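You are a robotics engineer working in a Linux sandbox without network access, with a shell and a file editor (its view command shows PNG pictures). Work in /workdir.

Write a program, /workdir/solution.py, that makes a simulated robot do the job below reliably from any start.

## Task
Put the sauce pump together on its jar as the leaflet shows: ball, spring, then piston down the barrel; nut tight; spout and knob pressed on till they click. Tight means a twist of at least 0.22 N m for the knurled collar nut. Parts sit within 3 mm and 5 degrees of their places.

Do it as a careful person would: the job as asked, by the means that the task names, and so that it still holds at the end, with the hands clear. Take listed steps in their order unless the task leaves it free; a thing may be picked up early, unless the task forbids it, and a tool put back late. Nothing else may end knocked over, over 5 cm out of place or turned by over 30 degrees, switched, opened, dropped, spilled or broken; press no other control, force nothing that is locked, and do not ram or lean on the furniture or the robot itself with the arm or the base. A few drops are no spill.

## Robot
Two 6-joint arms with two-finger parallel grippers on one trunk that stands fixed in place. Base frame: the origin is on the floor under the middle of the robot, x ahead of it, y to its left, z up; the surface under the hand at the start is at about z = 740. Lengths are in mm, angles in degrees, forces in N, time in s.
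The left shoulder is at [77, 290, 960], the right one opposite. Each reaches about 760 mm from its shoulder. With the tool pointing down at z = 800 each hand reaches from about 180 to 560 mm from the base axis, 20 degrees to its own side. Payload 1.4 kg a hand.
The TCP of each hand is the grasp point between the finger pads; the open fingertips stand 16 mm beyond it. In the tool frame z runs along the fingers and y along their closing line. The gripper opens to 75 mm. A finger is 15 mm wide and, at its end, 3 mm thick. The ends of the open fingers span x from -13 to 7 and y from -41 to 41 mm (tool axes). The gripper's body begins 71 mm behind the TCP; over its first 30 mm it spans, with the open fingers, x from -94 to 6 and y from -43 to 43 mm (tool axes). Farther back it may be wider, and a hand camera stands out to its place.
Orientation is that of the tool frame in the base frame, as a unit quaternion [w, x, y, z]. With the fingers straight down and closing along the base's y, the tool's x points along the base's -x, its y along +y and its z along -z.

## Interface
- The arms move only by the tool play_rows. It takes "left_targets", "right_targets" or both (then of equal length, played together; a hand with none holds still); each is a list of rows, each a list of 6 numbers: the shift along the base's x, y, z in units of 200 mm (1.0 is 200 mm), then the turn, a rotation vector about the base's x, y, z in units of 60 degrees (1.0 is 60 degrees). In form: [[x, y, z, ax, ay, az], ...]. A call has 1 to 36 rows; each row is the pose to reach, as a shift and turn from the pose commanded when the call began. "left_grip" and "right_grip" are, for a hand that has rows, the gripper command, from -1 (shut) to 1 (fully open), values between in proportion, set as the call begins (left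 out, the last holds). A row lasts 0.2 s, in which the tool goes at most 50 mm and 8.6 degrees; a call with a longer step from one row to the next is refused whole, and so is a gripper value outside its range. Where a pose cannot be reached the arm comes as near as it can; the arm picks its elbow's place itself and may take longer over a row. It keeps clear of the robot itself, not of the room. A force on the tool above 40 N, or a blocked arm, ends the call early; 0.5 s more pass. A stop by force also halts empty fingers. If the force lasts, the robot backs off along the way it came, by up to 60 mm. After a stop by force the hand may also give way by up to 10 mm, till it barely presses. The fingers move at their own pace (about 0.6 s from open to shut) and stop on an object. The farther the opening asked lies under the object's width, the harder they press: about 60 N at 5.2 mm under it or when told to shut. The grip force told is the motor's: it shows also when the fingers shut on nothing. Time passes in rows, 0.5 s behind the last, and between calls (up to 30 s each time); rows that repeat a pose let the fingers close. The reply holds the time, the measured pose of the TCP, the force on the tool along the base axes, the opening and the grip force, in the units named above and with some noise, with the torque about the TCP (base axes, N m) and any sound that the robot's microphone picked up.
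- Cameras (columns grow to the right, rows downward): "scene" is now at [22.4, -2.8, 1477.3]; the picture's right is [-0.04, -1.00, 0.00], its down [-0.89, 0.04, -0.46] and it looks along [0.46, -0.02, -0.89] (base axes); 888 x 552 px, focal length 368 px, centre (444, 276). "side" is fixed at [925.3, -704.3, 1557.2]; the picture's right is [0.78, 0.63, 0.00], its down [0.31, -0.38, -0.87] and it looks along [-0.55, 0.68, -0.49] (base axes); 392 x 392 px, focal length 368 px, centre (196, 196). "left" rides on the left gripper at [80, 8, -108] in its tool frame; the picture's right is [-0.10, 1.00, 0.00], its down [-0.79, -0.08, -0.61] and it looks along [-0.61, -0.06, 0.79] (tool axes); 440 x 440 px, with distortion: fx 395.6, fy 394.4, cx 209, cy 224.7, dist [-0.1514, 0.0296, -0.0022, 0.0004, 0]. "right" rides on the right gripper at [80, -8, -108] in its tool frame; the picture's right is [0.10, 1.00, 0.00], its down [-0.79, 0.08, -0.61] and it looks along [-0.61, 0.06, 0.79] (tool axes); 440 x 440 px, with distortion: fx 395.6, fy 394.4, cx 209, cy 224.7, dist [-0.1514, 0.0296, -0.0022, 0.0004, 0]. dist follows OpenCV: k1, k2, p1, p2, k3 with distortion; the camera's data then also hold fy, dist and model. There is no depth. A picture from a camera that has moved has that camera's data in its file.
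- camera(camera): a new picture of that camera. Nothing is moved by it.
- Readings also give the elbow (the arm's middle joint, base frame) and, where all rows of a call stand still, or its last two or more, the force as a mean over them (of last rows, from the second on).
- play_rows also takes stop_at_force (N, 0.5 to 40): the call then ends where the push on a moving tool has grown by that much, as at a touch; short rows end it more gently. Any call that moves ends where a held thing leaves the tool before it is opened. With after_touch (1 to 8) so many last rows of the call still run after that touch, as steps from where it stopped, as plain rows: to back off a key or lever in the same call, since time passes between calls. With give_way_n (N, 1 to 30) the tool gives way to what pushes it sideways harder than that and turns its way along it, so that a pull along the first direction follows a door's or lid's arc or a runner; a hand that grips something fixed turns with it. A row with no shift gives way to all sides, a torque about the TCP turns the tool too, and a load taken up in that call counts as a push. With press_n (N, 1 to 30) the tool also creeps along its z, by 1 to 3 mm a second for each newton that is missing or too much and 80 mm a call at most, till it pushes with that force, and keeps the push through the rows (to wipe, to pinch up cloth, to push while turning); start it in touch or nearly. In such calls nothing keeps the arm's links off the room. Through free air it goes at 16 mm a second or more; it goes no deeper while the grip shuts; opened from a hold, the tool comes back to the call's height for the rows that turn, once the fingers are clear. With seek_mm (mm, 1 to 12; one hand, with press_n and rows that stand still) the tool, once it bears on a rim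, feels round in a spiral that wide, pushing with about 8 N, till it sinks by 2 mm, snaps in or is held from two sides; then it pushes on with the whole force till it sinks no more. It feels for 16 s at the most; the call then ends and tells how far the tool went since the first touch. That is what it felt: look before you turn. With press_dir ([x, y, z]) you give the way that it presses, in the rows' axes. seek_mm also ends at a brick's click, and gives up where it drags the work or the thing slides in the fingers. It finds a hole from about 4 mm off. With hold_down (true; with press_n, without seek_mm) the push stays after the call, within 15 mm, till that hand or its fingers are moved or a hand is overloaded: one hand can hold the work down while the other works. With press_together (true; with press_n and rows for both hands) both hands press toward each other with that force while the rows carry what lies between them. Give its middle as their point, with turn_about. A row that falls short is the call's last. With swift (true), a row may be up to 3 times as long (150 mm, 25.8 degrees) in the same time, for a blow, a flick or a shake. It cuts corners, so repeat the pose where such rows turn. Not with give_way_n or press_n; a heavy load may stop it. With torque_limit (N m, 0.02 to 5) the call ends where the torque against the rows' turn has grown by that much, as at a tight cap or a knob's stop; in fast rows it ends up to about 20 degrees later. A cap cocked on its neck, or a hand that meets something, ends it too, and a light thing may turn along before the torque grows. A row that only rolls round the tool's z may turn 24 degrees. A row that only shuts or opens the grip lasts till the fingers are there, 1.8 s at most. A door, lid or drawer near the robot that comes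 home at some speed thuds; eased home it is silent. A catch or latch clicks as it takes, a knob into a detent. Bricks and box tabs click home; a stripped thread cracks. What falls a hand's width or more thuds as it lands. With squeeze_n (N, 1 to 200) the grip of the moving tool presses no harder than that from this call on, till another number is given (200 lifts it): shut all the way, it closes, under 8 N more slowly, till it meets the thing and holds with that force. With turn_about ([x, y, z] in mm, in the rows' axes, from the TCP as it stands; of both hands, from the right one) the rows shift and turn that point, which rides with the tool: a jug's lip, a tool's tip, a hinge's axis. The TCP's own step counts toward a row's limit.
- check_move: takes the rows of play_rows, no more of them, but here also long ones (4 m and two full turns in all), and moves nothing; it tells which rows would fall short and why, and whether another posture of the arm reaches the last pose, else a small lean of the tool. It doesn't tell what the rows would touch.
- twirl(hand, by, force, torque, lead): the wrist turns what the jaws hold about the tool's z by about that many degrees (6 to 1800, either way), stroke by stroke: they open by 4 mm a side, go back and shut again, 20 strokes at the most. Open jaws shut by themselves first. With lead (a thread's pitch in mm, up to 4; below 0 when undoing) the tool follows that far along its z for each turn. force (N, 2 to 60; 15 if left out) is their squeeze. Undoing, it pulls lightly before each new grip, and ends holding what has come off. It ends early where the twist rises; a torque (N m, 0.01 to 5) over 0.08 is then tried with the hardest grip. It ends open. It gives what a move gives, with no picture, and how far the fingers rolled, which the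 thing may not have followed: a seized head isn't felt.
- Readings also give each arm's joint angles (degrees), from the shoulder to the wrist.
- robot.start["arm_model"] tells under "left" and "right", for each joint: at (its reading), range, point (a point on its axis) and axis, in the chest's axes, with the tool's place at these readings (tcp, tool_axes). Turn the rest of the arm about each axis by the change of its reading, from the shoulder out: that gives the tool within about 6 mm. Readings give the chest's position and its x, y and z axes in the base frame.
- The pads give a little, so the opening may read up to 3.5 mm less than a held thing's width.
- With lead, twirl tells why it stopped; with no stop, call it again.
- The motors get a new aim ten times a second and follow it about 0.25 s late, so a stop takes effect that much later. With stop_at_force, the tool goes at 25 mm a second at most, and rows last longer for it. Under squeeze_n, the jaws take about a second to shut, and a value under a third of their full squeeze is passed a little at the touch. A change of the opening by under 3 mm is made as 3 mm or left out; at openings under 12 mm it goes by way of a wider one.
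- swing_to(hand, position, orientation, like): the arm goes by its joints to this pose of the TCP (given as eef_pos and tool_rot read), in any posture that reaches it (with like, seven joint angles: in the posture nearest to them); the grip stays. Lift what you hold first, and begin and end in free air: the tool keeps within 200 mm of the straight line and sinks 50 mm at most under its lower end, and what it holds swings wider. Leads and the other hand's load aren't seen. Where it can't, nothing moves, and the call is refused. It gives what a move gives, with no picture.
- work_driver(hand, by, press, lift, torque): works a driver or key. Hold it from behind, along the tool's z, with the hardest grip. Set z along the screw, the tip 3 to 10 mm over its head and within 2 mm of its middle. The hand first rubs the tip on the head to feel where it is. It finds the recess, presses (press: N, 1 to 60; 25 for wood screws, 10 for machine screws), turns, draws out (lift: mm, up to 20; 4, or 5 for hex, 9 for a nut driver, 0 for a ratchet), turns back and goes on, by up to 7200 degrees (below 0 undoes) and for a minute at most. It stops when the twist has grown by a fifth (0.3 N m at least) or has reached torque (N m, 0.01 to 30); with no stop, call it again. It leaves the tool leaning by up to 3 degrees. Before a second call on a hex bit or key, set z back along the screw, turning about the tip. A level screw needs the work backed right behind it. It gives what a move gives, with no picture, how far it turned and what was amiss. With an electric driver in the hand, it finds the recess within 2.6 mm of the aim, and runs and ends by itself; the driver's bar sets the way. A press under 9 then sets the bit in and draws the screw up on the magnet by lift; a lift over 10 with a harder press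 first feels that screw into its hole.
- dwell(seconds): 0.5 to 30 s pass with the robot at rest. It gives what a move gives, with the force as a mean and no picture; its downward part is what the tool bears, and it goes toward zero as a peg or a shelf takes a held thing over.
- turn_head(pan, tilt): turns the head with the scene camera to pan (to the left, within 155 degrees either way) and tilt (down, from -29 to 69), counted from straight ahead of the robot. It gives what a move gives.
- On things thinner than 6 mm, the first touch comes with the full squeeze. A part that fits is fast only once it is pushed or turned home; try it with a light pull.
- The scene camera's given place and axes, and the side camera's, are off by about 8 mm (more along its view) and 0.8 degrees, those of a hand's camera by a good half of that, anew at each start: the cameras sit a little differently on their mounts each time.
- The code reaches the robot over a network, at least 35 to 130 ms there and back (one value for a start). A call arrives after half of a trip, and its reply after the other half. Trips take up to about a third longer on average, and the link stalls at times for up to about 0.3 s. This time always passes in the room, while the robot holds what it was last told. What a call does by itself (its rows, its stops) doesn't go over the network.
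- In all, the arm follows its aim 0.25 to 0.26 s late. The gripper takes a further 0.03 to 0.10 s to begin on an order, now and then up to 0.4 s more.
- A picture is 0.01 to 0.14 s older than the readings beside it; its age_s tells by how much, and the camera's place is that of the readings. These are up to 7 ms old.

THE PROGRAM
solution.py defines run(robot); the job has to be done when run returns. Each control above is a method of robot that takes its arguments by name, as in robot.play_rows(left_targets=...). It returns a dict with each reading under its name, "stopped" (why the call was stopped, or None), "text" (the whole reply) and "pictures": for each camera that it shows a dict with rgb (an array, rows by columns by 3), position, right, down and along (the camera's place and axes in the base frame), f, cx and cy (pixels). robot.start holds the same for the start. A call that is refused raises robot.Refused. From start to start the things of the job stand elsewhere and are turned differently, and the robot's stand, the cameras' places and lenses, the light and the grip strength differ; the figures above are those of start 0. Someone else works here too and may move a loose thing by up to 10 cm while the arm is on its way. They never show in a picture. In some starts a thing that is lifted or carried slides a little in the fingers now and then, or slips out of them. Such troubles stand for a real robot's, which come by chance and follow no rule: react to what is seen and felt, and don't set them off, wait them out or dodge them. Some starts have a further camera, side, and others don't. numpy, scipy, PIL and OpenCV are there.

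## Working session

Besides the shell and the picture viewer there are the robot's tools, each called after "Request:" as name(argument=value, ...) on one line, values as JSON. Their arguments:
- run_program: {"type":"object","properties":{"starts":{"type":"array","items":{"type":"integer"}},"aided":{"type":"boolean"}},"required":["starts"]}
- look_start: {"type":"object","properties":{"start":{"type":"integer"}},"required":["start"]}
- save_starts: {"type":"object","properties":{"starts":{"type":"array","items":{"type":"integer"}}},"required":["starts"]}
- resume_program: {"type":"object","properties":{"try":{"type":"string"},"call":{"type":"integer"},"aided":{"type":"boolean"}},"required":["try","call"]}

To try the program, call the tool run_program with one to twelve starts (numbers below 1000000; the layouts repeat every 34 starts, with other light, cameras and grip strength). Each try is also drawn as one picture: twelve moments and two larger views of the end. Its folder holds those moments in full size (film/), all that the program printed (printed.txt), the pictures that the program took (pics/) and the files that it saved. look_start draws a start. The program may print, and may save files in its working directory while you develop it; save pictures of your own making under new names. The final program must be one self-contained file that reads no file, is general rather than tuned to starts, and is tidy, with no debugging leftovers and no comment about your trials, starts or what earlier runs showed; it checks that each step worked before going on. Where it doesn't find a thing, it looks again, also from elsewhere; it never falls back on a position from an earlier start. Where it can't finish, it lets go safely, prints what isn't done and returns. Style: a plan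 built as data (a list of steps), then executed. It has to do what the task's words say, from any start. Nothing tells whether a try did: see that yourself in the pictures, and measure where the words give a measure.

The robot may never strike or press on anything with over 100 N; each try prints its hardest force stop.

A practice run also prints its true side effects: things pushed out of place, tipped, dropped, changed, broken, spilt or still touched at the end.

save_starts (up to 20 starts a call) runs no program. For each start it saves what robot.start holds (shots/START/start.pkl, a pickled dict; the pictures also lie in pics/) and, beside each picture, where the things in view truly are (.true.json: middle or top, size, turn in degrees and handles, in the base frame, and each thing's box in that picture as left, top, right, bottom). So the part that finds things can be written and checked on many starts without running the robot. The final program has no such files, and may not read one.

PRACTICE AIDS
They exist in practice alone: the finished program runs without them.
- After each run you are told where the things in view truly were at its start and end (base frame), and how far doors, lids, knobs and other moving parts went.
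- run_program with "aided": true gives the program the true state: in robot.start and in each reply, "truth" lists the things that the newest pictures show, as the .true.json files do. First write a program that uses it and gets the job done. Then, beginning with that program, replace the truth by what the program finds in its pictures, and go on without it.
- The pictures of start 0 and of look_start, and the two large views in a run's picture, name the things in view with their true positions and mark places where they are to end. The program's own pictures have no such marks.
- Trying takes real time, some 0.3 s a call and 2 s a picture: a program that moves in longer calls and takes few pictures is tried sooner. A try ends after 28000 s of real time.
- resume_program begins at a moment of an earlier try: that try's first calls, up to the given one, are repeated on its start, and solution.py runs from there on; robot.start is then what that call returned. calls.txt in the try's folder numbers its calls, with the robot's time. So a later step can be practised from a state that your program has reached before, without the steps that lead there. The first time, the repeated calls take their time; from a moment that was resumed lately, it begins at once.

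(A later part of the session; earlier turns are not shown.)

```bash
cd /workdir && cat src/d_vision.py src/e_belief.py
```

```text
# ---------------------------------------------------------------- pictures

BOARD_RGB = np.array([100.0, 150.0, 100.0])
SPRING_PITCH = 6.5


def sample(image, uv):
    uv = np.ascontiguousarray(uv, np.float32)
    return cv2.remap(image, uv, None, cv2.INTER_LINEAR, borderMode=cv2.BORDER_REPLICATE)


def disk(diameter):
    size = int(diameter) // 2 * 2 + 1
    return cv2.getStructuringElement(cv2.MORPH_ELLIPSE, (size, size))


class Edges:
    """Colour gradients of an image, scaled by its brightness and less its grain."""

    def __init__(self, image):
        image = cv2.GaussianBlur(image, (0, 0), 0.7)
        self.gx = cv2.Sobel(image, cv2.CV_32F, 1, 0, scale=0.125)
        self.gy = cv2.Sobel(image, cv2.CV_32F, 0, 1, scale=0.125)
        self.level = cv2.GaussianBlur(image.mean(-1), (0, 0), 2.5) + 25
        self.grain = 1.3 * np.median(np.sqrt(self.gx ** 2 + self.gy ** 2).mean(-1))
        self.maps = None

    def _across(self, gx, gy, nx, ny):
        return norm(gx * nx + gy * ny) - 0.6 * norm(gy * nx - gx * ny)

    def _strength(self, across, level):
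        contrast = np.maximum(across - self.grain, 0) / level
        return contrast / (contrast + 0.035)

    def profiles(self, uv, normals, offsets):
        """Gradient and edge strength (0 to 1) along the normals through the points."""
        line = uv[:, None] + offsets[:, None] * normals[:, None]
        aside = normals[:, None, ::-1] * [1.5, -1.5]
        gx, gy = [sum(sample(g, line + k * aside) for k in (-1, 0, 1)) / 3 for g in (self.gx, self.gy)]
        across = self._across(gx, gy, normals[:, None, :1], normals[:, None, 1:])
        return across, self._strength(across, sample(self.level, uv[:, None]))

    def oriented(self):
        """Edge strength for eight directions of the normal."""
        if self.maps is None:
            maps = [self._across(self.gx, self.gy, np.float32(np.cos(a)), np.float32(np.sin(a)))
                    for a in np.arange(8) * np.pi / 8]
            self.maps = np.stack([cv2.GaussianBlur(self._strength(m, self.level), (0, 0), 0.8)
                                  for m in maps])
        return self.maps


class Picture:
    """One camera picture with the maps that models are matched against."""

    def __init__(self, camera, data, gain):
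        self.camera = camera
        self.rgb = np.asarray(data["rgb"], np.float32)
        self.size = np.array(self.rgb.shape[1::-1])
        self.focal = np.array([data["f"], data.get("fy", data["f"])], float)
        self.centre = np.array([data["cx"], data["cy"]], float) - 0.5
        self.lens = np.array(data.get("dist", np.zeros(5)), float)
        self.clear = np.full(self.rgb.shape[:2], 1e4, np.float32)  # depth at which the robot is
        self.edges = Edges(self.rgb)
        self.gain = self._white_balance() if gain is None else gain
        self.colours = self._colours()
        self.ground = np.maximum(self.colours["green"], self.colours["wood"])
        self.wires = {}

    def _white_balance(self):
        """Channel gains that give the green board its usual colour."""
        r, g, b = np.moveaxis(self.rgb, -1, 0)
        green = self.rgb[(g > 1.25 * r) & (g > 1.15 * b) & (g > 45)]
        if len(green) < 3000:
            return None
        green = green[green[:, 1] >= np.median(green[:, 1])]
        return (BOARD_RGB / np.median(green, 0)).astype(np.float32)

    def _colours(self):
        rgb = cv2.GaussianBlur(self.rgb, (0, 0), 0.8) * (1 if self.gain is None else self.gain)
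        r, g, b = np.moveaxis(np.log(rgb + 6), -1, 0)
        red, sallow, warm, light = r - g, g - b, r - b, rgb.max(-1)
        green = ramp(-red, 0.14, 0.28) * ramp(sallow, 0.1, 0.25) * ramp(warm, -0.4, -0.25)
        yellow = ramp(sallow - 0.6 * red, 0.42, 0.58) * ramp(red, -0.15, -0.03) * ramp(red, 0.45, 0.33)
        brown = np.maximum(ramp(red - 0.45 * sallow, 0.08, 0.2), ramp(warm, 0.7, 0.9) * ramp(red, 0.2, 0.3))
        brown *= ramp(light, 200, 160)
        wood = (ramp(warm, 0.2, 0.32) * ramp(red, -0.12, -0.04) * ramp(sallow, 0.17, 0.26)
                * (1 - yellow) * (1 - brown) * ramp(light, 60, 100))
        grey = ramp(np.abs(red), 0.28, 0.16) * ramp(np.abs(sallow - 0.15), 0.38, 0.25)
        colours = {
            "green": green,
            "wood": wood,
            "yellow": yellow * ramp(light, 45, 90),
            "blue": ramp(-warm, 0.18, 0.4),
            "brown": brown,
            "black": ramp(light, 115, 80) * (1 - green * ramp(light, 25, 45)) * (1 - brown),
            "white": grey * (1 - wood) * ramp(light, 50, 90),
        }
        colours["steel"] = (1 - np.maximum(green, wood)) * ramp(light, 25, 50)
        colours["mirror"] = 1 - green
        return colours

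    def wire(self, depth):
        """Where fine dense texture fills the picture, as a spring's coils do at this depth."""
        pitch = int(round(SPRING_PITCH * self.focal[0] / depth))
        if pitch not in self.wires:
            e = self.edges
            contrast = np.sqrt(np.sum(e.gx ** 2 + e.gy ** 2, -1)) - 2 * e.grain
            dense = ramp(contrast / e.level, 0.02, 0.09).astype(np.float32) * (self.clear > depth)
            dense = cv2.morphologyEx(dense, cv2.MORPH_CLOSE, disk(1.3 * pitch + 1))
            dense = cv2.morphologyEx(dense, cv2.MORPH_OPEN, disk(1.6 * pitch + 2))
            dense = cv2.erode(dense, disk(3))
            self.wires[pitch] = dense, Edges(np.dstack([100 + 100 * dense] * 3))
        return self.wires[pitch]

    def project(self, points):
        """Pixels of points given in the camera's frame."""
        xy = points[..., :2] / np.maximum(points[..., 2:], 5.0)
        r2 = np.minimum(np.sum(xy ** 2, -1, keepdims=True), 1.5)
        k1, k2, p1, p2, _ = self.lens
        bent = xy * (1 + k1 * r2 + k2 * r2 ** 2 + 2 * xy @ [[p2], [p1]]) + r2 * [p2, p1]
        return bent * self.focal + self.centre

    def ray(self, uv, rounds=5):
        """Directions, in the camera's frame, through pixels."""
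        rays = np.concatenate([(uv - self.centre) / self.focal, np.ones_like(uv[..., :1])], -1)
        for _ in range(rounds):
            rays[..., :2] += (uv - self.project(rays * 100)) / self.focal
        return rays

    def shows(self, uv, depth):
        ij = np.clip(np.rint(uv).astype(int), 0, self.size - 1)
        inside = np.all((uv >= 3) & (uv < self.size - 4), -1)
        return inside & (self.clear[ij[..., 1], ij[..., 0]] > depth)

    def block(self, corners, grow):
        """Marks what lies behind a convex piece of the robot (corners in the camera's frame)."""
        if corners[:, 2].min() < 10:
            return
        uv = self.project((corners[:, None] + corners).reshape(-1, 3) / 2)
        hull = cv2.convexHull(np.rint(np.clip(uv, -3e3, 3e3)).astype(np.int32))
        mask = cv2.fillConvexPoly(np.zeros(self.clear.shape, np.uint8), hull, 1)
        v, u = np.nonzero(cv2.polylines(mask, [hull], True, 1, 2 * grow + 1))
        planes = ConvexHull(corners).equations
        planes = planes[planes[:, 3] > 0]
        slope = self.ray(np.c_[u, v].astype(float), 2) @ planes[:, :3].T
        depth = np.max(planes[:, 3] / np.maximum(-slope, 1e-3), -1, initial=0)
        self.clear[v, u] = np.minimum(self.clear[v, u], np.minimum(depth, corners[:, 2].max()) - 1)


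class View:
    """A shape as a picture should show it, at the pose T in the camera's frame."""

    def __init__(self, picture, shape, T, others=()):
        self.picture, self.shape, self.T = picture, shape, T
        self.depth = max(place_of(T, shape.middle)[2], 40.0)
        eye = inverse(T)[:3, 3]
        spacing = min(max(4 * self.depth / picture.focal[0], shape.size / 28), shape.spacing)
        rows = np.vstack([solid.outline(eye, spacing) for solid in shape.solids])
        facing = np.sum(shape.normals * unit(eye - shape.points), -1) > 0.25
        facing = np.flatnonzero(facing)[::max(1, facing.sum() // 120)]
        points = np.vstack([rows[:, :3], shape.points[facing]])
        own = ~shape.hides(points, eye)
        seen = own & (carry(T, points)[:, 2] > 20)
        for other, other_T in others:
            relative = inverse(other_T) @ T
            some = np.flatnonzero(seen)
            seen[some] = ~other.hides(carry(relative, points[some]), place_of(relative, eye), -0.6)
        self.whole = rows[own[:len(rows)], 9].sum() + 1e-6
        self.rows, self.skin = rows[seen[:len(rows)]], facing[seen[len(rows):]]
        self.wiry = shape.solids[0].colour == "wire"

    def edges(self):
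        return self.picture.wire(self.depth)[1] if self.wiry else self.picture.edges

    def colour(self, name):
        return self.picture.wire(self.depth)[0] if name == "wire" else self.picture.colours[name]

    def lines(self, T):
        """Camera-frame points, pixels and outward pixel normals of the edges at pose T."""
        points = carry(T, self.rows[:, :3])
        uv = self.picture.project(points)
        along, outward = [self.picture.project(points + 0.2 * self.rows[:, k:k + 3] @ T[:3, :3].T) - uv
                          for k in (3, 6)]
        normals = unit(along[:, ::-1] * [1, -1])
        return points, uv, normals * np.where(np.sum(normals * outward, -1) < 0, -1, 1)[:, None]

    def share(self):
        """How much of the outline is in sight."""
        points, uv, _ = self.lines(self.T)
        return self.rows[self.picture.shows(uv, points[:, 2]), 9].sum() / self.whole

    def scores(self, shifts, T=None):
        """How well edges and colours agree (0 to 1 each) for pixel shifts of the model."""
        T, picture = self.T if T is None else T, self.picture
        shifts = np.asarray(shifts, int)

        def mean_of(maps, layers, points, weights):
            ij = np.rint(picture.project(points)).astype(int)[None] + shifts[:, None]
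            shown = picture.shows(ij, points[:, 2]) * weights
            ij = np.clip(ij, 0, picture.size - 1)
            total = (maps[layers, ij[..., 1], ij[..., 0]] * shown).sum(1)
            missing = 0.25 * (weights.sum() - shown.sum(1)) + 1
            return (total + 0.1 * missing) / (shown.sum(1) + missing)

        points, uv, normals = self.lines(T)
        step = 1 if len(shifts) == 1 else max(1, len(uv) // 110)
        layers = np.rint(heading(normals) / 22.5).astype(int) % 8
        edge = mean_of(self.edges().oriented(), layers[::step], points[::step], self.rows[::step, 9])
        if len(self.skin) == 0:
            return edge, 0 * edge
        names, layers = np.unique(self.shape.colours[self.skin], return_inverse=True)
        inner = carry(T, self.shape.points[self.skin])
        weights = np.array([COLOUR_WEIGHT.get(name, 1.0) for name in names])[layers]
        colour = mean_of(np.stack([self.colour(n) for n in names]), layers, inner, weights)
        return edge, colour

    def jacobian(self, T):
        """Pixels along the edges' normals for each unit of a nudge to T."""
        points, uv, normals = self.lines(T)
        scaled = normals * self.picture.focal / points[:, 2:]
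        pull = np.c_[scaled, -np.sum(scaled * points[:, :2], -1) / points[:, 2]]
        return np.c_[pull, np.cross(points - T[:3, 3], pull) * RAD], uv, normals


COLOUR_WEIGHT = {"steel": 0.35}


@dataclass
class Fit:
    T: np.ndarray            # the pose found, in the camera's frame
    information: np.ndarray  # what the edges tell about a nudge to it
    matched: float           # share of the edges in sight that were found
    colour: float
    surprise: float          # squared Mahalanobis distance from the expected pose
    share: float
    accepted: bool = False

    @property
    def merit(self):
        return self.matched + 0.6 * self.colour - 0.006 * self.surprise


def refine(view, T, expected, spread, widths):
    """Moves the model from T onto the nearest edges, held by the prior (expected, spread)."""
    stiffness = np.zeros((7, 7))
    stiffness[:6, :6] = np.linalg.inv(spread)
    stiffness[6, 6] = 1 / (0.8 if view.wiry else 0.3) ** 2
    swell, offsets = 0.0, np.arange(-9, 9.1, 0.5)
    for width in widths:
        J, uv, normals = view.jacobian(T)
        J = np.c_[J, view.rows[:, 10]]
        across, strength = view.edges().profiles(uv, normals, offsets)
        left, middle, right = across[:, :-2], across[:, 1:-1], across[:, 2:]
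        peak = (middle > left) & (middle >= right)
        places = offsets[1:-1] + 0.25 * (right - left) / np.maximum(2 * middle - left - right, 1e-6) * peak
        quality = peak * strength[:, 1:-1] ** 2
        base = view.rows[:, 9] * view.picture.shows(uv, carry(T, view.rows[:, :3])[:, 2])
        scale = min(1.0, 45 / max(base.sum(), 1)) / (1.0 if view.wiry else 0.55) ** 2
        off = np.r_[difference(T, expected), swell]
        step = np.zeros(7)
        for _ in range(4):
            misses = places - (J @ step + swell * J[:, 6])[:, None]
            odds = quality * np.exp(-0.5 * (misses / width) ** 2)
            found = odds.sum(1) / (odds.sum(1) + 0.04)
            miss = (odds * misses).sum(1) / (odds.sum(1) + 1e-9)
            weighted = J.T * base * found * scale
            step += np.linalg.solve(weighted @ J + stiffness, weighted @ miss - stiffness @ (off + step))
        T, swell = nudged(T, step[:6]), swell + step[6]
    full = weighted @ J
    information = full[:6, :6] - np.outer(full[:6, 6], full[6, :6]) / (full[6, 6] + stiffness[6, 6])
    off = difference(T, expected)
    return Fit(T, information, float(base @ found / (base.sum() + 2)),
               float(view.scores([[0, 0]], T)[1][0]), float(off @ stiffness[:6, :6] @ off),
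               float(base.sum() / view.whole))


def fit_shape(picture, shape, expected, spread, others=()):
    """Finds a shape near its expected pose (camera frame); None if too little is in sight."""
    view = View(picture, shape, expected, others)
    if len(view.rows) < 10:
        return None
    uv = view.lines(expected)[1]
    anchor = view.rows[np.all((uv > -30) & (uv < picture.size + 30), -1), :3]
    if len(anchor) < 10:
        return None
    # The prior splits into what shifts the whole outline and what changes its form.
    centre = place_of(expected, anchor.mean(0))
    to_pixels = np.c_[np.eye(2), -centre[:2] / centre[2]] * picture.focal[0] / centre[2]
    S = to_pixels @ np.c_[np.eye(3), -skew(centre - expected[:3, 3]) * RAD]
    shift_spread = S @ spread @ S.T
    lift = spread @ S.T @ np.linalg.inv(shift_spread)
    rest = spread - lift @ S @ spread
    J = view.jacobian(expected)[0]
    blur = np.sqrt(np.mean(np.sum(J @ rest * J, -1)))
    sigma = np.minimum(np.sqrt(np.diag(shift_spread)), 35)
    stride = 1 if sigma.max() < 4 else 2
    shifts = np.array(list(itertools.product(
        *[stride * np.arange(-n, n + 1) for n in (3.3 * sigma / stride + 2).astype(int)])))
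    unlikely = np.sum(shifts @ np.linalg.inv(shift_spread + np.eye(2)) * shifts, -1)
    shifts, unlikely = shifts[unlikely < 14], unlikely[unlikely < 14]
    values, vectors = np.linalg.eigh(rest)
    draws = np.random.RandomState(0).randn(int(np.clip(3 * (blur - 1), 0, 14)), 6)
    draws = draws * np.sqrt(np.maximum(values, 0)) @ vectors.T
    starts = []
    for draw in np.vstack([np.zeros(6), draws]):
        edge, colour = view.scores(shifts, nudged(expected, draw))
        score = edge + 0.5 * colour - 0.004 * unlikely
        for _ in range(1 if len(draws) else 2):
            best = score.argmax()
            starts.append((score[best], nudged(expected, draw + lift @ shifts[best])))
            score = np.where(norm(shifts - shifts[best]) < 4, -1, score)
    starts.sort(key=lambda start: -start[0])
    starts = [T for score, T in starts[:5] if score > starts[0][0] - 0.12]
    widths = (3.5, 2.5, 1.6, 1.0) if blur > 1.2 else (1.6, 1.0)
    best = max((refine(view, T, expected, spread, widths) for T in starts), key=lambda fit: fit.merit)
    view = View(picture, shape, best.T, others)
    if len(view.rows) < 10:
        return None
    return refine(view, best.T, expected, spread, (1.2, 0.9, 0.8))


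# ---------------------------------------------------------------- the estimate

MOUNT_TURN = {"left": [-28.46, -31.36, 91.77], "right": [-30.575, -27.726, 81.12]}
JOINT_OFFSETS = np.array([0.5, 0.5, 0.45, 3.0, 2.2, 1.8])
FLEX = np.array([0.0, 0.04, 0.045, 0.55, 0.82, 0.0])        # degrees per N m
FLEX_SPREAD = np.array([0.0, 0.015, 0.015, 0.2, 0.15, 0.0])
BACKLASH = np.array([0.14, 0.0, 0.0, 0.0, 0.02, 0.06])
PLAY = np.array([0.07, 0.03, 0.04, 0.09, 0.09, 0.08])
BASE_ERROR = np.array([0.0, 0.0, 0.0, 0.0, -1.0, 0.0])
# The readings are trimmed to be about right at the fingertips, so an offset in
# the wrist comes with a contrary one of the arm's base.
TRIM = np.zeros((6, 6))
TRIM[[0, 2, 1, 5], [3, 3, 4, 4]] = 4.2, -0.65, -0.8, -0.3
FIT_NOISE = np.diag(np.square([0.12] * 3 + [0.08] * 3))


def spread_of(xy, z, tilt, spin):
    return np.diag(np.square([xy, xy, z, tilt, tilt, spin]).astype(float))


def moved_to(origin, point):
    """Restates a nudge about origin as one about point."""
    return np.block([[np.eye(3), -skew(point - origin) * RAD], [np.zeros((3, 3)), np.eye(3)]])


def in_axes(R):
    """Restates a nudge given in the axes R in their parent's axes."""
    return np.kron(np.eye(2), R)


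class Belief:
    """Kalman filter over blocks of six numbers: joint errors, camera mounts, things' poses.

    A thing's pose is given in the frame of its holder: a tool, another thing or the base.
    """

    def __init__(self, start):
        self.keys, self.value, self.holder = [], {}, {}
        self.P = np.zeros((0, 0))
        self.motors, self.links, self.nominal_mount = {}, {}, {}
        for hand in BASES:
            tool = reading_pose(start, hand)
            self.motors[hand] = self.links[hand] = solve(hand, tool)[0]
            camera = inverse(tool) @ camera_pose(start["pictures"][hand])
            self.nominal_mount[hand] = pose(rot(MOUNT_TURN[hand]), camera[:3, 3])
            self.put((hand, "offset"), np.zeros(6), np.diag(JOINT_OFFSETS ** 2))
            follows = np.zeros((6, len(self.P)))
            follows[:, self.span((hand, "offset"))] = TRIM
            self.put((hand, "base"), BASE_ERROR, spread_of(3, 2.5, 0.45, 0.05), follows=follows)
            self.put((hand, "flex"), FLEX.copy(), np.diag(FLEX_SPREAD ** 2))
            self.put((hand, "play"), np.zeros(6), np.diag(PLAY ** 2))
            axes = in_axes(rot(MOUNT_TURN[hand]))
            self.put(hand, self.nominal_mount[hand], axes @ spread_of(3, 6, 0.4, 0.4) @ axes.T, hand)
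            self.put(hand + " fingers", pose(), spread_of(0.25, 0.25, 0.05, 0.05), hand)

    def span(self, key):
        i = 6 * self.keys.index(key)
        return slice(i, i + 6)

    def put(self, key, value, spread, holder=None, follows=None):
        """Sets a block afresh; its error is follows @ (the state's error) plus spread."""
        if key not in self.keys:
            self.keys.append(key)
            self.P = np.pad(self.P, (0, 6))
        H = np.zeros((6, len(self.P)))
        if follows is not None:
            H[:, :follows.shape[1]] = follows
        rows, own = H @ self.P, H @ self.P @ H.T + spread
        s = self.span(key)
        self.P[s], self.P[:, s] = rows, rows.T
        self.P[s, s] = own
        self.value[key], self.holder[key] = value, holder

    def loosen(self, key, spread):
        s = self.span(key)
        self.P[s, s] += spread

    def follow(self, hand, tool_reading, via=()):
        """Takes in a new reading of an arm that went by way of the motor angles via."""
        motors = solve(hand, tool_reading)[0]
        for q in [*via, motors]:
            self.links[hand] = np.clip(self.links[hand], q - BACKLASH, q + BACKLASH)
        keep = np.exp(-np.abs(motors - self.motors[hand]).sum() / 40)
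        self.motors[hand] = motors
        follows = np.zeros((6, len(self.P)))
        follows[:, self.span((hand, "play"))] = keep * np.eye(6)
        self.put((hand, "play"), keep * self.value[hand, "play"],
                 (1 - keep ** 2) * np.diag(PLAY ** 2), follows=follows)

    def joint_error(self, hand, q):
        return (self.value[hand, "offset"] + self.value[hand, "play"]
                + self.value[hand, "flex"] * gravity_torques(hand, q))

    def base_error(self, hand):
        return nudged(pose(p=BASES[hand]), self.value[hand, "base"]) @ pose(p=-BASES[hand])

    def arm_at(self, hand, motors):
        """Points on the joints, their axes and the tool's pose, as they truly are."""
        points, axes, T = chain(hand, motors + self.joint_error(hand, motors))
        G = self.base_error(hand)
        return carry(G, points), axes @ G[:3, :3].T, G @ T

    def tool(self, hand):
        return self.arm_at(hand, self.links[hand])[2]

    def motors_for(self, hand, T):
        """Motor angles that truly bring the tool to T, and their room to the joints' ends."""
        q, room = solve(hand, inverse(self.base_error(hand)) @ T)
        q = q - self.joint_error(hand, q - self.value[hand, "offset"])
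        return q, np.minimum(room, room_of(q))

    def frame(self, holder):
        if holder is None:
            return pose()
        return self.tool(holder) if holder in BASES else self.where(holder)

    def where(self, key):
        return self.frame(self.holder[key]) @ self.value[key]

    def arm_jacobian(self, hand, point):
        points, axes, _ = self.arm_at(hand, self.links[hand])
        J = np.vstack([np.cross(axes, point - points).T * RAD, axes.T])
        H = np.zeros((6, len(self.P)))
        H[:, self.span((hand, "offset"))] = H[:, self.span((hand, "play"))] = J
        H[:, self.span((hand, "flex"))] = J * gravity_torques(hand, self.links[hand])
        H[:, self.span((hand, "base"))] = moved_to(BASES[hand], point)
        return H

    def frame_jacobian(self, holder, point):
        if holder is None:
            return np.zeros((6, len(self.P)))
        return self.arm_jacobian(holder, point) if holder in BASES else self.jacobian(holder, point)

    def jacobian(self, key, point):
        """How the state's error nudges a thing, in base axes and about point."""
        H, F = self.frame_jacobian(self.holder[key], point), self.frame(self.holder[key])
        H[:, self.span(key)] = moved_to((F @ self.value[key])[:3, 3], point) @ in_axes(F[:3, :3])
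        return H

    def relative(self, key, frame):
        """A thing's pose in the frame of another, and how the state's error nudges it there."""
        T, F = self.where(key), self.where(frame)
        H = in_axes(F[:3, :3].T) @ (self.jacobian(key, T[:3, 3]) - self.jacobian(frame, T[:3, 3]))
        return inverse(F) @ T, H

    def place(self, key, T, spread, like=None, holder=None):
        """Believes a thing to be at T (base frame), as surely as the thing like, plus spread."""
        H = self.frame_jacobian(None, T[:3, 3]) if like is None else self.jacobian(like, T[:3, 3])
        F = self.frame(holder)
        axes = in_axes(F[:3, :3].T)
        self.put(key, inverse(F) @ T, axes @ spread @ axes.T, holder,
                 axes @ (H - self.frame_jacobian(holder, T[:3, 3])))

    def forget(self, key):
        self.value.pop(key, None)

    def update(self, H, shift, information, noise):
        """A fit moved the quantity H @ state by shift, from a prior widened by noise."""
        S = H @ self.P @ H.T + noise
        gain = self.P @ H.T @ np.linalg.inv(S)
        after = np.linalg.inv(np.linalg.inv(S) + information)
        self.P -= gain @ (S - after) @ gain.T
        self._shift(gain @ shift)

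    def insist(self, H, residual, sigma):
        """Takes in that H @ (the state's error) is residual, give or take sigma."""
        gain = self.P @ H.T @ np.linalg.inv(H @ self.P @ H.T + np.diag(np.square(sigma)))
        self.P -= gain @ H @ self.P
        self._shift(gain @ residual)

    def _shift(self, deltas):
        self.P = (self.P + self.P.T) / 2
        for key, delta in zip(self.keys, deltas.reshape(-1, 6)):
            if key in self.value:
                value = self.value[key]
                self.value[key] = value + delta if value.ndim == 1 else nudged(value, delta)
```

```bash
cd /workdir && cat src/f_rig.py src/g_space.py src/h_eyes.py
```

```text
# ---------------------------------------------------------------- moving the arms

ROW_UNITS = np.array([200.0] * 3 + [60.0] * 3)
# Shaking the joints by this much, ever less, frees them from their friction.
SHAKE = 0.85 * np.array([1, 1, -1, 1, 1, 1])
JOINT_STIFFNESS = np.array([80.0, 80, 80, 10, 10, 10])  # N m per radian
OTHER = {"left": "right", "right": "left"}


def paced(hand, path, speed):
    """Rows along a path of motor angles, at most speed mm each, gentle at both ends."""
    dense = np.vstack([np.linspace(a, b, 16, endpoint=False) for a, b in zip(path, path[1:])] + [path[-1]])
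    T = forward(hand, dense)
    steps = difference(T[1:], T[:-1])
    cost = np.max([norm(steps[:, :3]), 5.8 * norm(steps[:, 3:]), 4.0 * np.abs(np.diff(dense, axis=0)).max(1)], 0)
    run = np.r_[0, np.cumsum(cost + 1e-6)]
    count = int(run[-1] / speed + 2.5) if run[-1] > speed / 2 else 1
    pace = np.minimum(np.minimum(np.arange(count) + 1, count - np.arange(count)), 3)
    marks = np.cumsum(pace) / pace.sum() * run[-1]
    return np.stack([np.interp(marks, run, column) for column in dense.T], -1)


class Rig:
    """The robot's controls, with the poses last commanded and the estimate kept up to date."""

    def __init__(self, robot):
        self.robot, self.reply = robot, dict(robot.start)
        self.belief = Belief(robot.start)
        self.aim = {hand: reading_pose(robot.start, hand) for hand in BASES}
        self.adrift = set()  # hands whose command is only roughly known since a stop
        self.sounds = []

    def gap(self, hand):
        return float(self.reply[hand + "_finger_gap"])

    def force(self, hand):
        return np.array(self.reply[hand + "_ft_force"], float)

    def twist(self, hand):
        return float(self.reply[hand + "_moment"][2])

    def squeeze(self, hand):
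        return float(self.reply[hand + "_finger_force"])

    def commanded(self, hand):
        return solve(hand, self.aim[hand])[0]

    def take(self, reply):
        self.reply.update(reply)
        self.sounds += [line for line in reply["text"].splitlines() if "heard" in line]
        for hand in BASES:
            self.belief.follow(hand, reading_pose(reply, hand))

    def rows(self, hand, motors):
        return {hand + "_targets": (difference(forward(hand, motors), self.aim[hand]) / ROW_UNITS).tolist()}

    def allows(self, hand, motors):
        """Whether the robot's own check passes these rows."""
        some = np.unique(np.linspace(0, len(motors) - 1, 36).astype(int))
        return "fall short" not in self.robot.check_move(**self.rows(hand, motors[some]))["text"]

    def play(self, hand, motors, grip=None, **options):
        """Plays rows of motor angles, and fails if they are stopped."""
        if grip is not None:
            options[hand + "_grip"] = float(np.clip(2 * grip / OPEN - 1, -1, 1))
        for first in range(0, len(motors), 20):
            part = np.asarray(motors[first:first + 20])
            try:
                reply = self.robot.play_rows(**self.rows(hand, part), **options)
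            except self.robot.Refused as refusal:
                raise Failed(f"a move of the {hand} arm was refused: {refusal}") from None
            self.take(reply)
            stop = reply["stopped"] or ("out of reach" if "out of reach" in reply["text"] else None)
            if stop:
                self.aim[hand] = reading_pose(reply, hand)
                self.adrift.add(hand)
                raise Failed(f"the {hand} arm was stopped: {stop}")
            self.aim[hand] = forward(hand, part[-1])

    def go(self, hand, path, speed=42, hold=1, **options):
        """Follows a path of motor angles."""
        rows = paced(hand, [self.commanded(hand), *path], speed)
        self.play(hand, [*rows] + [rows[-1]] * hold, **options)

    def line(self, hand, T, start=None):
        """Motor angles along the straight way to the tool pose T."""
        start = self.belief.arm_at(hand, self.commanded(hand))[2] if start is None else start
        delta = difference(T, start)
        shares = np.linspace(0, 1, int(norm(delta[:3]) / 12) + 2)[1:]
        motors, room = self.belief.motors_for(hand, np.array([nudged(start, t * delta) for t in shares]))
        if room.min() < -1:
            raise Failed(f"the {hand} arm does not reach")
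        return motors

    def rise(self, hand, height, speed=14, **options):
        """Goes straight up, as far as the arm reaches."""
        T = self.belief.tool(hand)
        heights = np.linspace(0, height, 9)[1:]
        path = []
        for h in heights:
            motors, room = self.belief.motors_for(hand, shifted(T, h * UP))
            if room < 0:
                break
            path.append(motors)
        if path:
            self.go(hand, path, speed, **options)

    @staticmethod
    def shake(motors, size=1.0):
        return [motors + share * SHAKE for share in [*np.linspace(size, 0, 9) * (-1) ** np.arange(9), 0]]

    def settle(self, hand, T, within=0.6, point=(0.0, 0.0, 0.0)):
        """Brings the tool, in free air, to T, and its point (tool frame) exactly so."""
        aim = T
        for _ in range(5):
            rows = paced(hand, [self.commanded(hand), *self.line(hand, aim)], 25)
            self.play(hand, [*rows[:-1], *self.shake(rows[-1])])
            self.belief.links[hand] = self.belief.motors[hand]
            if hand in self.adrift:
                self.adrift.remove(hand)
                self.aim[hand] = reading_pose(self.reply, hand)
            miss = difference(self.belief.tool(hand) @ pose(p=point), T @ pose(p=point))
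            if norm(miss[:3] * [1, 1, 0.6]) < within and norm(miss[3:]) < 0.7:
                return
            aim = shifted(aim, -0.5 * np.clip(miss[:3], -3, 3))

    def set_gap(self, hand, gap, squeeze=None):
        options = {} if squeeze is None else {"squeeze_n": squeeze}
        self.play(hand, [self.commanded(hand)], grip=gap, **options)

    def pushing(self, hand, motors, point, force):
        """The motor angles that make the soft arm, held at these, press down at a point."""
        points, axes, _ = self.belief.arm_at(hand, motors)
        torques = np.cross(axes, (point - points) / 1000) @ (-force * UP)
        return motors + torques / JOINT_STIFFNESS / RAD


# ---------------------------------------------------------------- free space

ROOMY = 25.0  # clearances are not measured beyond this


def cloud_clearance(clouds, T, obstacles):
    """For each tool pose, the least distance of the clouds from the obstacles."""
    best = np.full(len(T), ROOMY)
    centres, radii = np.array([c.centre for c in clouds]), np.array([c.radius for c in clouds])
    for shape, X, extra in obstacles:
        relative = inverse(X) @ T
        bounds = shape.distance(carry(relative, centres)) - radii - extra
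        for cloud, bound in zip(clouds, bounds.T):
            some = np.flatnonzero((bound < best) & (best > -3))
            if len(some):
                d = shape.distance(carry(relative[some], cloud.points)).min(1) - cloud.padding - extra
                best[some] = np.minimum(best[some], d)
    return best


def parked(hand):
    """Motor angles that keep an arm beside the board and out of the head camera's view."""
    turn = about(2, 68.0 if hand == "left" else -68.0)
    return solve(hand, pose(turn @ DOWN, BASES[hand] + turn @ [290, 0, 40]))[0]


class Space:
    """Tells where an arm can be, and finds its ways."""

    def __init__(self, rig):
        self.rig, self.belief = rig, rig.belief
        self.random = np.random.RandomState(1)

    def things(self):
        return [name for name in SHAPES if name in self.belief.value]

    def obstacles(self, hand=None, without=()):
        """The room as (shape, pose, extra distance to keep), less what the hand holds."""
        found = [(TABLE, pose(), 0.0)]
        for name in self.things():
            if name not in without and (hand is None or self.belief.holder[name] != hand):
                found.append((SHAPES[name], self.belief.where(name), 12.0 * (name == "leaflet")))
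        return found

    def arm_obstacles(self, hand, motors=None):
        points, _, T = self.belief.arm_at(hand, self.belief.links[hand] if motors is None else motors)
        return [(Boxes(gripper_pieces(self.rig.gap(hand))), T, 12.0),
                (Balls(link_balls(points), LINKS[:, 3]), pose(), 12.0)]

    def load(self, hand):
        return [Cloud(carry(self.belief.value[name], SHAPES[name].points))
                for name in self.things() if self.belief.holder[name] == hand]

    def clearance(self, hand, motors, clouds, obstacles):
        """For motor angles, the least distance of the arm and its clouds from anything."""
        points, _, T = self.belief.arm_at(hand, motors)
        best = cloud_clearance(clouds, T, obstacles)
        balls = link_balls(points)[:, 6:]
        for shape, X, extra in obstacles:
            best = np.minimum(best, (shape.distance(carry(inverse(X), balls)) - LINKS[6:, 3]).min(1) - extra)
        # The robot judges its distance from itself by its readings.
        points, _, T = chain(hand, motors)
        own = Boxes(gripper_pieces(OPEN)[4:]).distance(carry(inverse(T), link_balls(points)))
        own = np.minimum((own - LINKS[:, 3])[:, :FAR_FROM_HAND].min(1),
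                         cloud_clearance(clouds, T, [(TRUNK, pose(), 0.0)]))
        return np.where(own < 1, np.minimum(best, own - 1), np.minimum(best, own + 12))

    def route(self, hand, goal, margin=14.0):
        """A path of motor angles to the goal that keeps clear of everything, or None."""
        start = self.rig.commanded(hand)
        clouds = gripper_clouds(self.rig.gap(hand)) + self.load(hand)
        obstacles = self.obstacles(hand) + self.arm_obstacles(OTHER[hand])
        ends = np.array([start, goal])
        at_ends = self.clearance(hand, ends, clouds, obstacles)
        places = self.belief.arm_at(hand, ends)[2]

        def free(a, b):
            count = int(max(np.abs(b - a) @ [0.8, 0.8, 0.6, 0.4, 0.4, 0.2], 3))
            motors = np.linspace(a, b, count)[1:]
            for some in (motors[::5], motors):
                away = norm(forward(hand, some)[:, None, :3, 3] - forward(hand, ends)[:, :3, 3])
                need = np.minimum(margin, np.min(at_ends - 1.5 + 0.15 * away, 1))
                if (self.clearance(hand, some, clouds, obstacles) < need).any():
                    return False
            return True

        def way_out(motors, T):
            """The end itself, then poses above and behind it that are reached freely."""
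            yield motors
            back = -T[:3, 2]
            for offset in (50 * UP, 50 * back, 110 * UP, 110 * unit(back + UP), 170 * unit(back + UP)):
                q, room = self.belief.motors_for(hand, shifted(T, offset))
                if room > 1 and free(motors, q):
                    yield q

        if free(start, goal):
            return [goal]
        outs, ins = list(way_out(start, places[0])), list(way_out(goal, places[1]))
        pairs = sorted(itertools.product(range(len(outs)), range(len(ins))), key=sum)
        for i, j in pairs[1:]:
            if free(outs[i], ins[j]):
                return [outs[i], ins[j], goal]
        for tries in range(160):
            a, b = outs[self.random.randint(len(outs))], ins[self.random.randint(len(ins))]
            lift = self.random.uniform(0, 1) * np.array([0, -25, -10, 10, 0, 0])
            wander = self.random.randn(6) * np.array([15, 10, 15, 15, 5, 25]) * min(1.5, 0.3 + tries / 50)
            via = [c + lift + wander for c in ((a + 0.2 * (b - a), b + 0.2 * (a - b)) if tries % 2 else [(a + b) / 2])]
            if room_of(np.array(via)).min() > 2 and all(map(free, [a, *via], [*via, b])):
                return [a, *via, b, goal]
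        return None

    def travel(self, hand, goal, **options):
        """Moves an arm to the motor angles by a free way."""
        if np.abs(goal - self.rig.commanded(hand)).max() < 0.05:
            return
        for margin in (14.0, 22.0, 6.0):
            path = self.route(hand, goal, margin)
            if path and self.rig.allows(hand, paced(hand, [self.rig.commanded(hand), *path], 42)):
                for leg in path:
                    if np.abs(leg - self.rig.commanded(hand)).max() > 0.05:
                        self.rig.go(hand, [leg], hold=int(leg is goal), **options)
                return
        raise NoWay(f"no free way for the {hand} arm")

    def travel_to_any(self, hand, goals):
        """Moves an arm to one of the first goals; tells whether it could."""
        for goal in itertools.islice(goals, 0, 16, 4):
            try:
                self.travel(hand, goal)
                return True
            except NoWay:
                continue
        return False

    def park(self, hand):
        try:
            self.travel(hand, parked(hand))
        except NoWay:
            self.travel(OTHER[hand], parked(OTHER[hand]))
            self.travel(hand, parked(hand))

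    def reach(self, hand, tools):
        """Travels to the first tool pose, with the other arm out of the way of them all."""
        motors, other = self.belief.motors_for(hand, np.array(tools))[0], OTHER[hand]
        clouds = gripper_clouds(OPEN) + self.load(hand)
        if (self.clearance(hand, motors, clouds, self.arm_obstacles(other)).min() < 24
                or self.route(hand, motors[0], 22.0) is None):
            self.park(other)
        try:
            self.travel(hand, motors[0])
        except NoWay:
            self.park(other)
            self.travel(hand, motors[0])


# ---------------------------------------------------------------- looking

# Things in the order in which they are matched: the plainest first.
TRACKED = ["jar", "lid", "board", "nut", "ring", "barrel", "bush", "spout", "piston", "knob",
           "tee", "peg", "spring", "ball", "leaflet"]


def bar(a, b, radius):
    """Corners of a square bar from a to b."""
    return carry(pose(turn_onto(UP, unit(b - a)), a), box((-radius, -radius, -radius / 2),
                                                          (radius, radius, norm(b - a) + radius / 2)))


def fit_noise(picture, shape, T):
    """What no fit can be sure of: most of all its distance, which follows from its size."""
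    centre = place_of(T, shape.middle)
    along = np.r_[centre * 0.25 / min(shape.size, 80), 0, 0, 0]
    return FIT_NOISE * max(1, centre[2] / 200) ** 2 + np.outer(along, along)


class Eyes:
    """Takes pictures and matches the things in them to the estimate."""

    def __init__(self, rig, space):
        self.rig, self.space, self.belief = rig, space, rig.belief
        self.sure = set()  # the things that have been made sure of
        self.gains, self.picture = {}, None
        self.finger_fits = {hand: 0 for hand in BASES}

    def turn_head(self, pan, tilt):
        self.rig.take(self.rig.robot.turn_head(pan=pan, tilt=tilt))
        self.belief.forget("scene")

    def shoot(self, camera):
        data = self.rig.robot.camera(camera=camera)["pictures"][camera]
        picture = Picture(camera, data, self.gains.get(camera))
        self.gains[camera] = picture.gain
        if camera in BASES:
            self.belief.follow(camera, camera_pose(data) @ inverse(self.belief.nominal_mount[camera]))
            self.fit_fingers(picture)
        elif camera not in self.belief.value:
            T = camera_pose(data)
            axes = in_axes(T[:3, :3])
            self.belief.put(camera, T, axes @ spread_of(6, 12, 0.7, 0.7) @ axes.T)
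        self.mask_robot(picture)
        self.picture = picture
        return picture

    def fit_fingers(self, picture):
        hand = picture.camera
        if self.rig.gap(hand) > 20 and not self.space.load(hand) and self.finger_fits[hand] < 8:
            fit = self.match(picture, hand + " fingers", Fingers(self.rig.gap(hand)), ())
            self.finger_fits[hand] += fit is not None and fit.accepted

    def mask_robot(self, picture):
        into_camera = inverse(self.belief.where(picture.camera))
        for hand in BASES:
            points, _, T = self.belief.arm_at(hand, self.belief.links[hand])
            pieces = [carry(T, piece) for piece in gripper_pieces(self.rig.gap(hand))]
            if hand == picture.camera:
                pieces = pieces[:6]
            else:
                pieces += [bar(points[k], points[k + 1], 36) for k in (1, 2, 3)]
            for piece in pieces:
                picture.block(carry(into_camera, piece), 3)
        if picture.camera not in BASES:
            picture.block(carry(into_camera, box((-50, -450, 700), (146, 450, 868))), 4)

    def hiders(self, name, camera):
        """The other things that may stand before this one, in the camera's frame."""
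        into_camera = inverse(self.belief.where(camera))
        return [(SHAPES[other], into_camera @ self.belief.where(other))
                for other in self.space.things() if other not in (name, "board")]

    def match(self, picture, key, shape, others, least=0.55):
        """Fits one thing and, if the fit is good, takes it into the estimate."""
        expected, H = self.belief.relative(key, picture.camera)
        noise = fit_noise(picture, shape, expected) + LOOSE_FIT.get(key, 0.0)
        fit = fit_shape(picture, shape, expected, H @ self.belief.P @ H.T + noise, others)
        if fit is not None and fit.matched > least and fit.surprise < 28:
            self.belief.update(H, difference(fit.T, expected), fit.information, noise)
            fit.accepted = True
        return fit

    def in_sight(self, picture, name):
        """What share of a thing's outline the picture should show."""
        shape = SHAPES[name]
        T = inverse(self.belief.where(picture.camera)) @ self.belief.where(name)
        centre = place_of(T, shape.middle)
        half = picture.size / 2 / picture.focal
        if centre[2] < 30 or np.any(np.abs(centre[:2]) > 1.1 * half * centre[2] + shape.radius):
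            return 0.0
        if shape.radius * picture.focal[0] / centre[2] < 4.5:
            return 0.0
        view = View(picture, shape, T, self.hiders(name, picture.camera))
        return view.share() if len(view.rows) >= 10 else 0.0

    def track(self, picture, names, least=0.55):
        """The fits of those of the things that the picture shows well enough."""
        fits = {}
        for name in names:
            if name in self.belief.value and self.in_sight(picture, name) > LEAST_SHARE.get(name, 0.25):
                fit = self.match(picture, name, SHAPES[name], self.hiders(name, picture.camera), least)
                if fit is not None:
                    fits[name] = fit
        return fits

    @staticmethod
    def sees(fits, name):
        return name in fits and fits[name].accepted

    def look(self, camera, without=None):
        """Takes a picture and matches the things made sure of."""
        return self.track(self.shoot(camera), [name for name in TRACKED if name in self.sure - {without}])

    def viewpoints(self, hand, point, near, far, radius=40.0, other_arm=None, apart=None, pitch=45.0,
                   floor=0.0):
        """Motor angles, best first, from which a hand's camera sees what is round a point.

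        other_arm lists postures of the other arm to keep clear of; the view should
        cross the direction apart, and look down by about pitch; the tool stays above floor.
        """
        belief, space = self.belief, self.space
        mount = belief.value[hand]
        turns = np.array(list(itertools.product(
            heading(point - BASES[hand]) + np.arange(-90, 91, 15), (-20, 0, 15, 30, 45, 60),
            (0, -40, 40, -80, 80), np.linspace(near, far, 5))))
        R = about(2, turns[:, 0]) @ about(1, -turns[:, 1]) @ about(2, turns[:, 2]) @ DOWN
        ray = mount[:3, :3] @ unit([0.0, -0.16, 1.0])
        T = pose(R, point - (R @ (mount[:3, 3] + turns[:, 3:] * ray)[..., None])[..., 0])
        motors, room = belief.motors_for(hand, T)
        sight = R @ ray
        cost = ((turns[:, 3] - near) / 60 + np.abs(90 - angle_between(sight, -UP) - pitch) / 25
                + np.maximum(10 - room, 0) / 5 + np.abs(motors - belief.motors[hand]).sum(1) / 250)
        if apart is not None:
            cost += 2 * np.abs(unit(sight[:, :2]) @ unit(apart[:2])) ** 2
        order = np.argsort(cost)
        order = order[(room[order] > 3) & (T[order, 2, 3] > floor)]
        arms = [o for q in other_arm or [None] for o in space.arm_obstacles(OTHER[hand], q)]
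        obstacles, clouds = space.obstacles(hand) + arms, gripper_clouds(OPEN) + space.load(hand)
        for some in np.array_split(order, len(order) // 40 + 1):
            some = some[space.clearance(hand, motors[some], clouds, obstacles) > 16] if len(some) else some
            for i in some:
                line = point - np.outer(np.arange(radius + 10, turns[i, 3], 8), sight[i])
                if min(shape.distance(carry(inverse(X), line)).min() for shape, X, _ in obstacles) > 9:
                    yield motors[i]


LEAST_SHARE = {"board": 0.06, "jar": 0.2, "leaflet": 0.4, "piston": 0.1, "barrel": 0.12, "lid": 0.2}
# How much less than their edges some things' fits are to be trusted.
LOOSE_FIT = {"ball": spread_of(1.5, 3, 0.1, 0.1), "spring": spread_of(0.35, 0.8, 0.5, 0.5),
             "leaflet": spread_of(4, 4, 1, 1), "board": spread_of(0.4, 0.4, 0.1, 0.1)}
```

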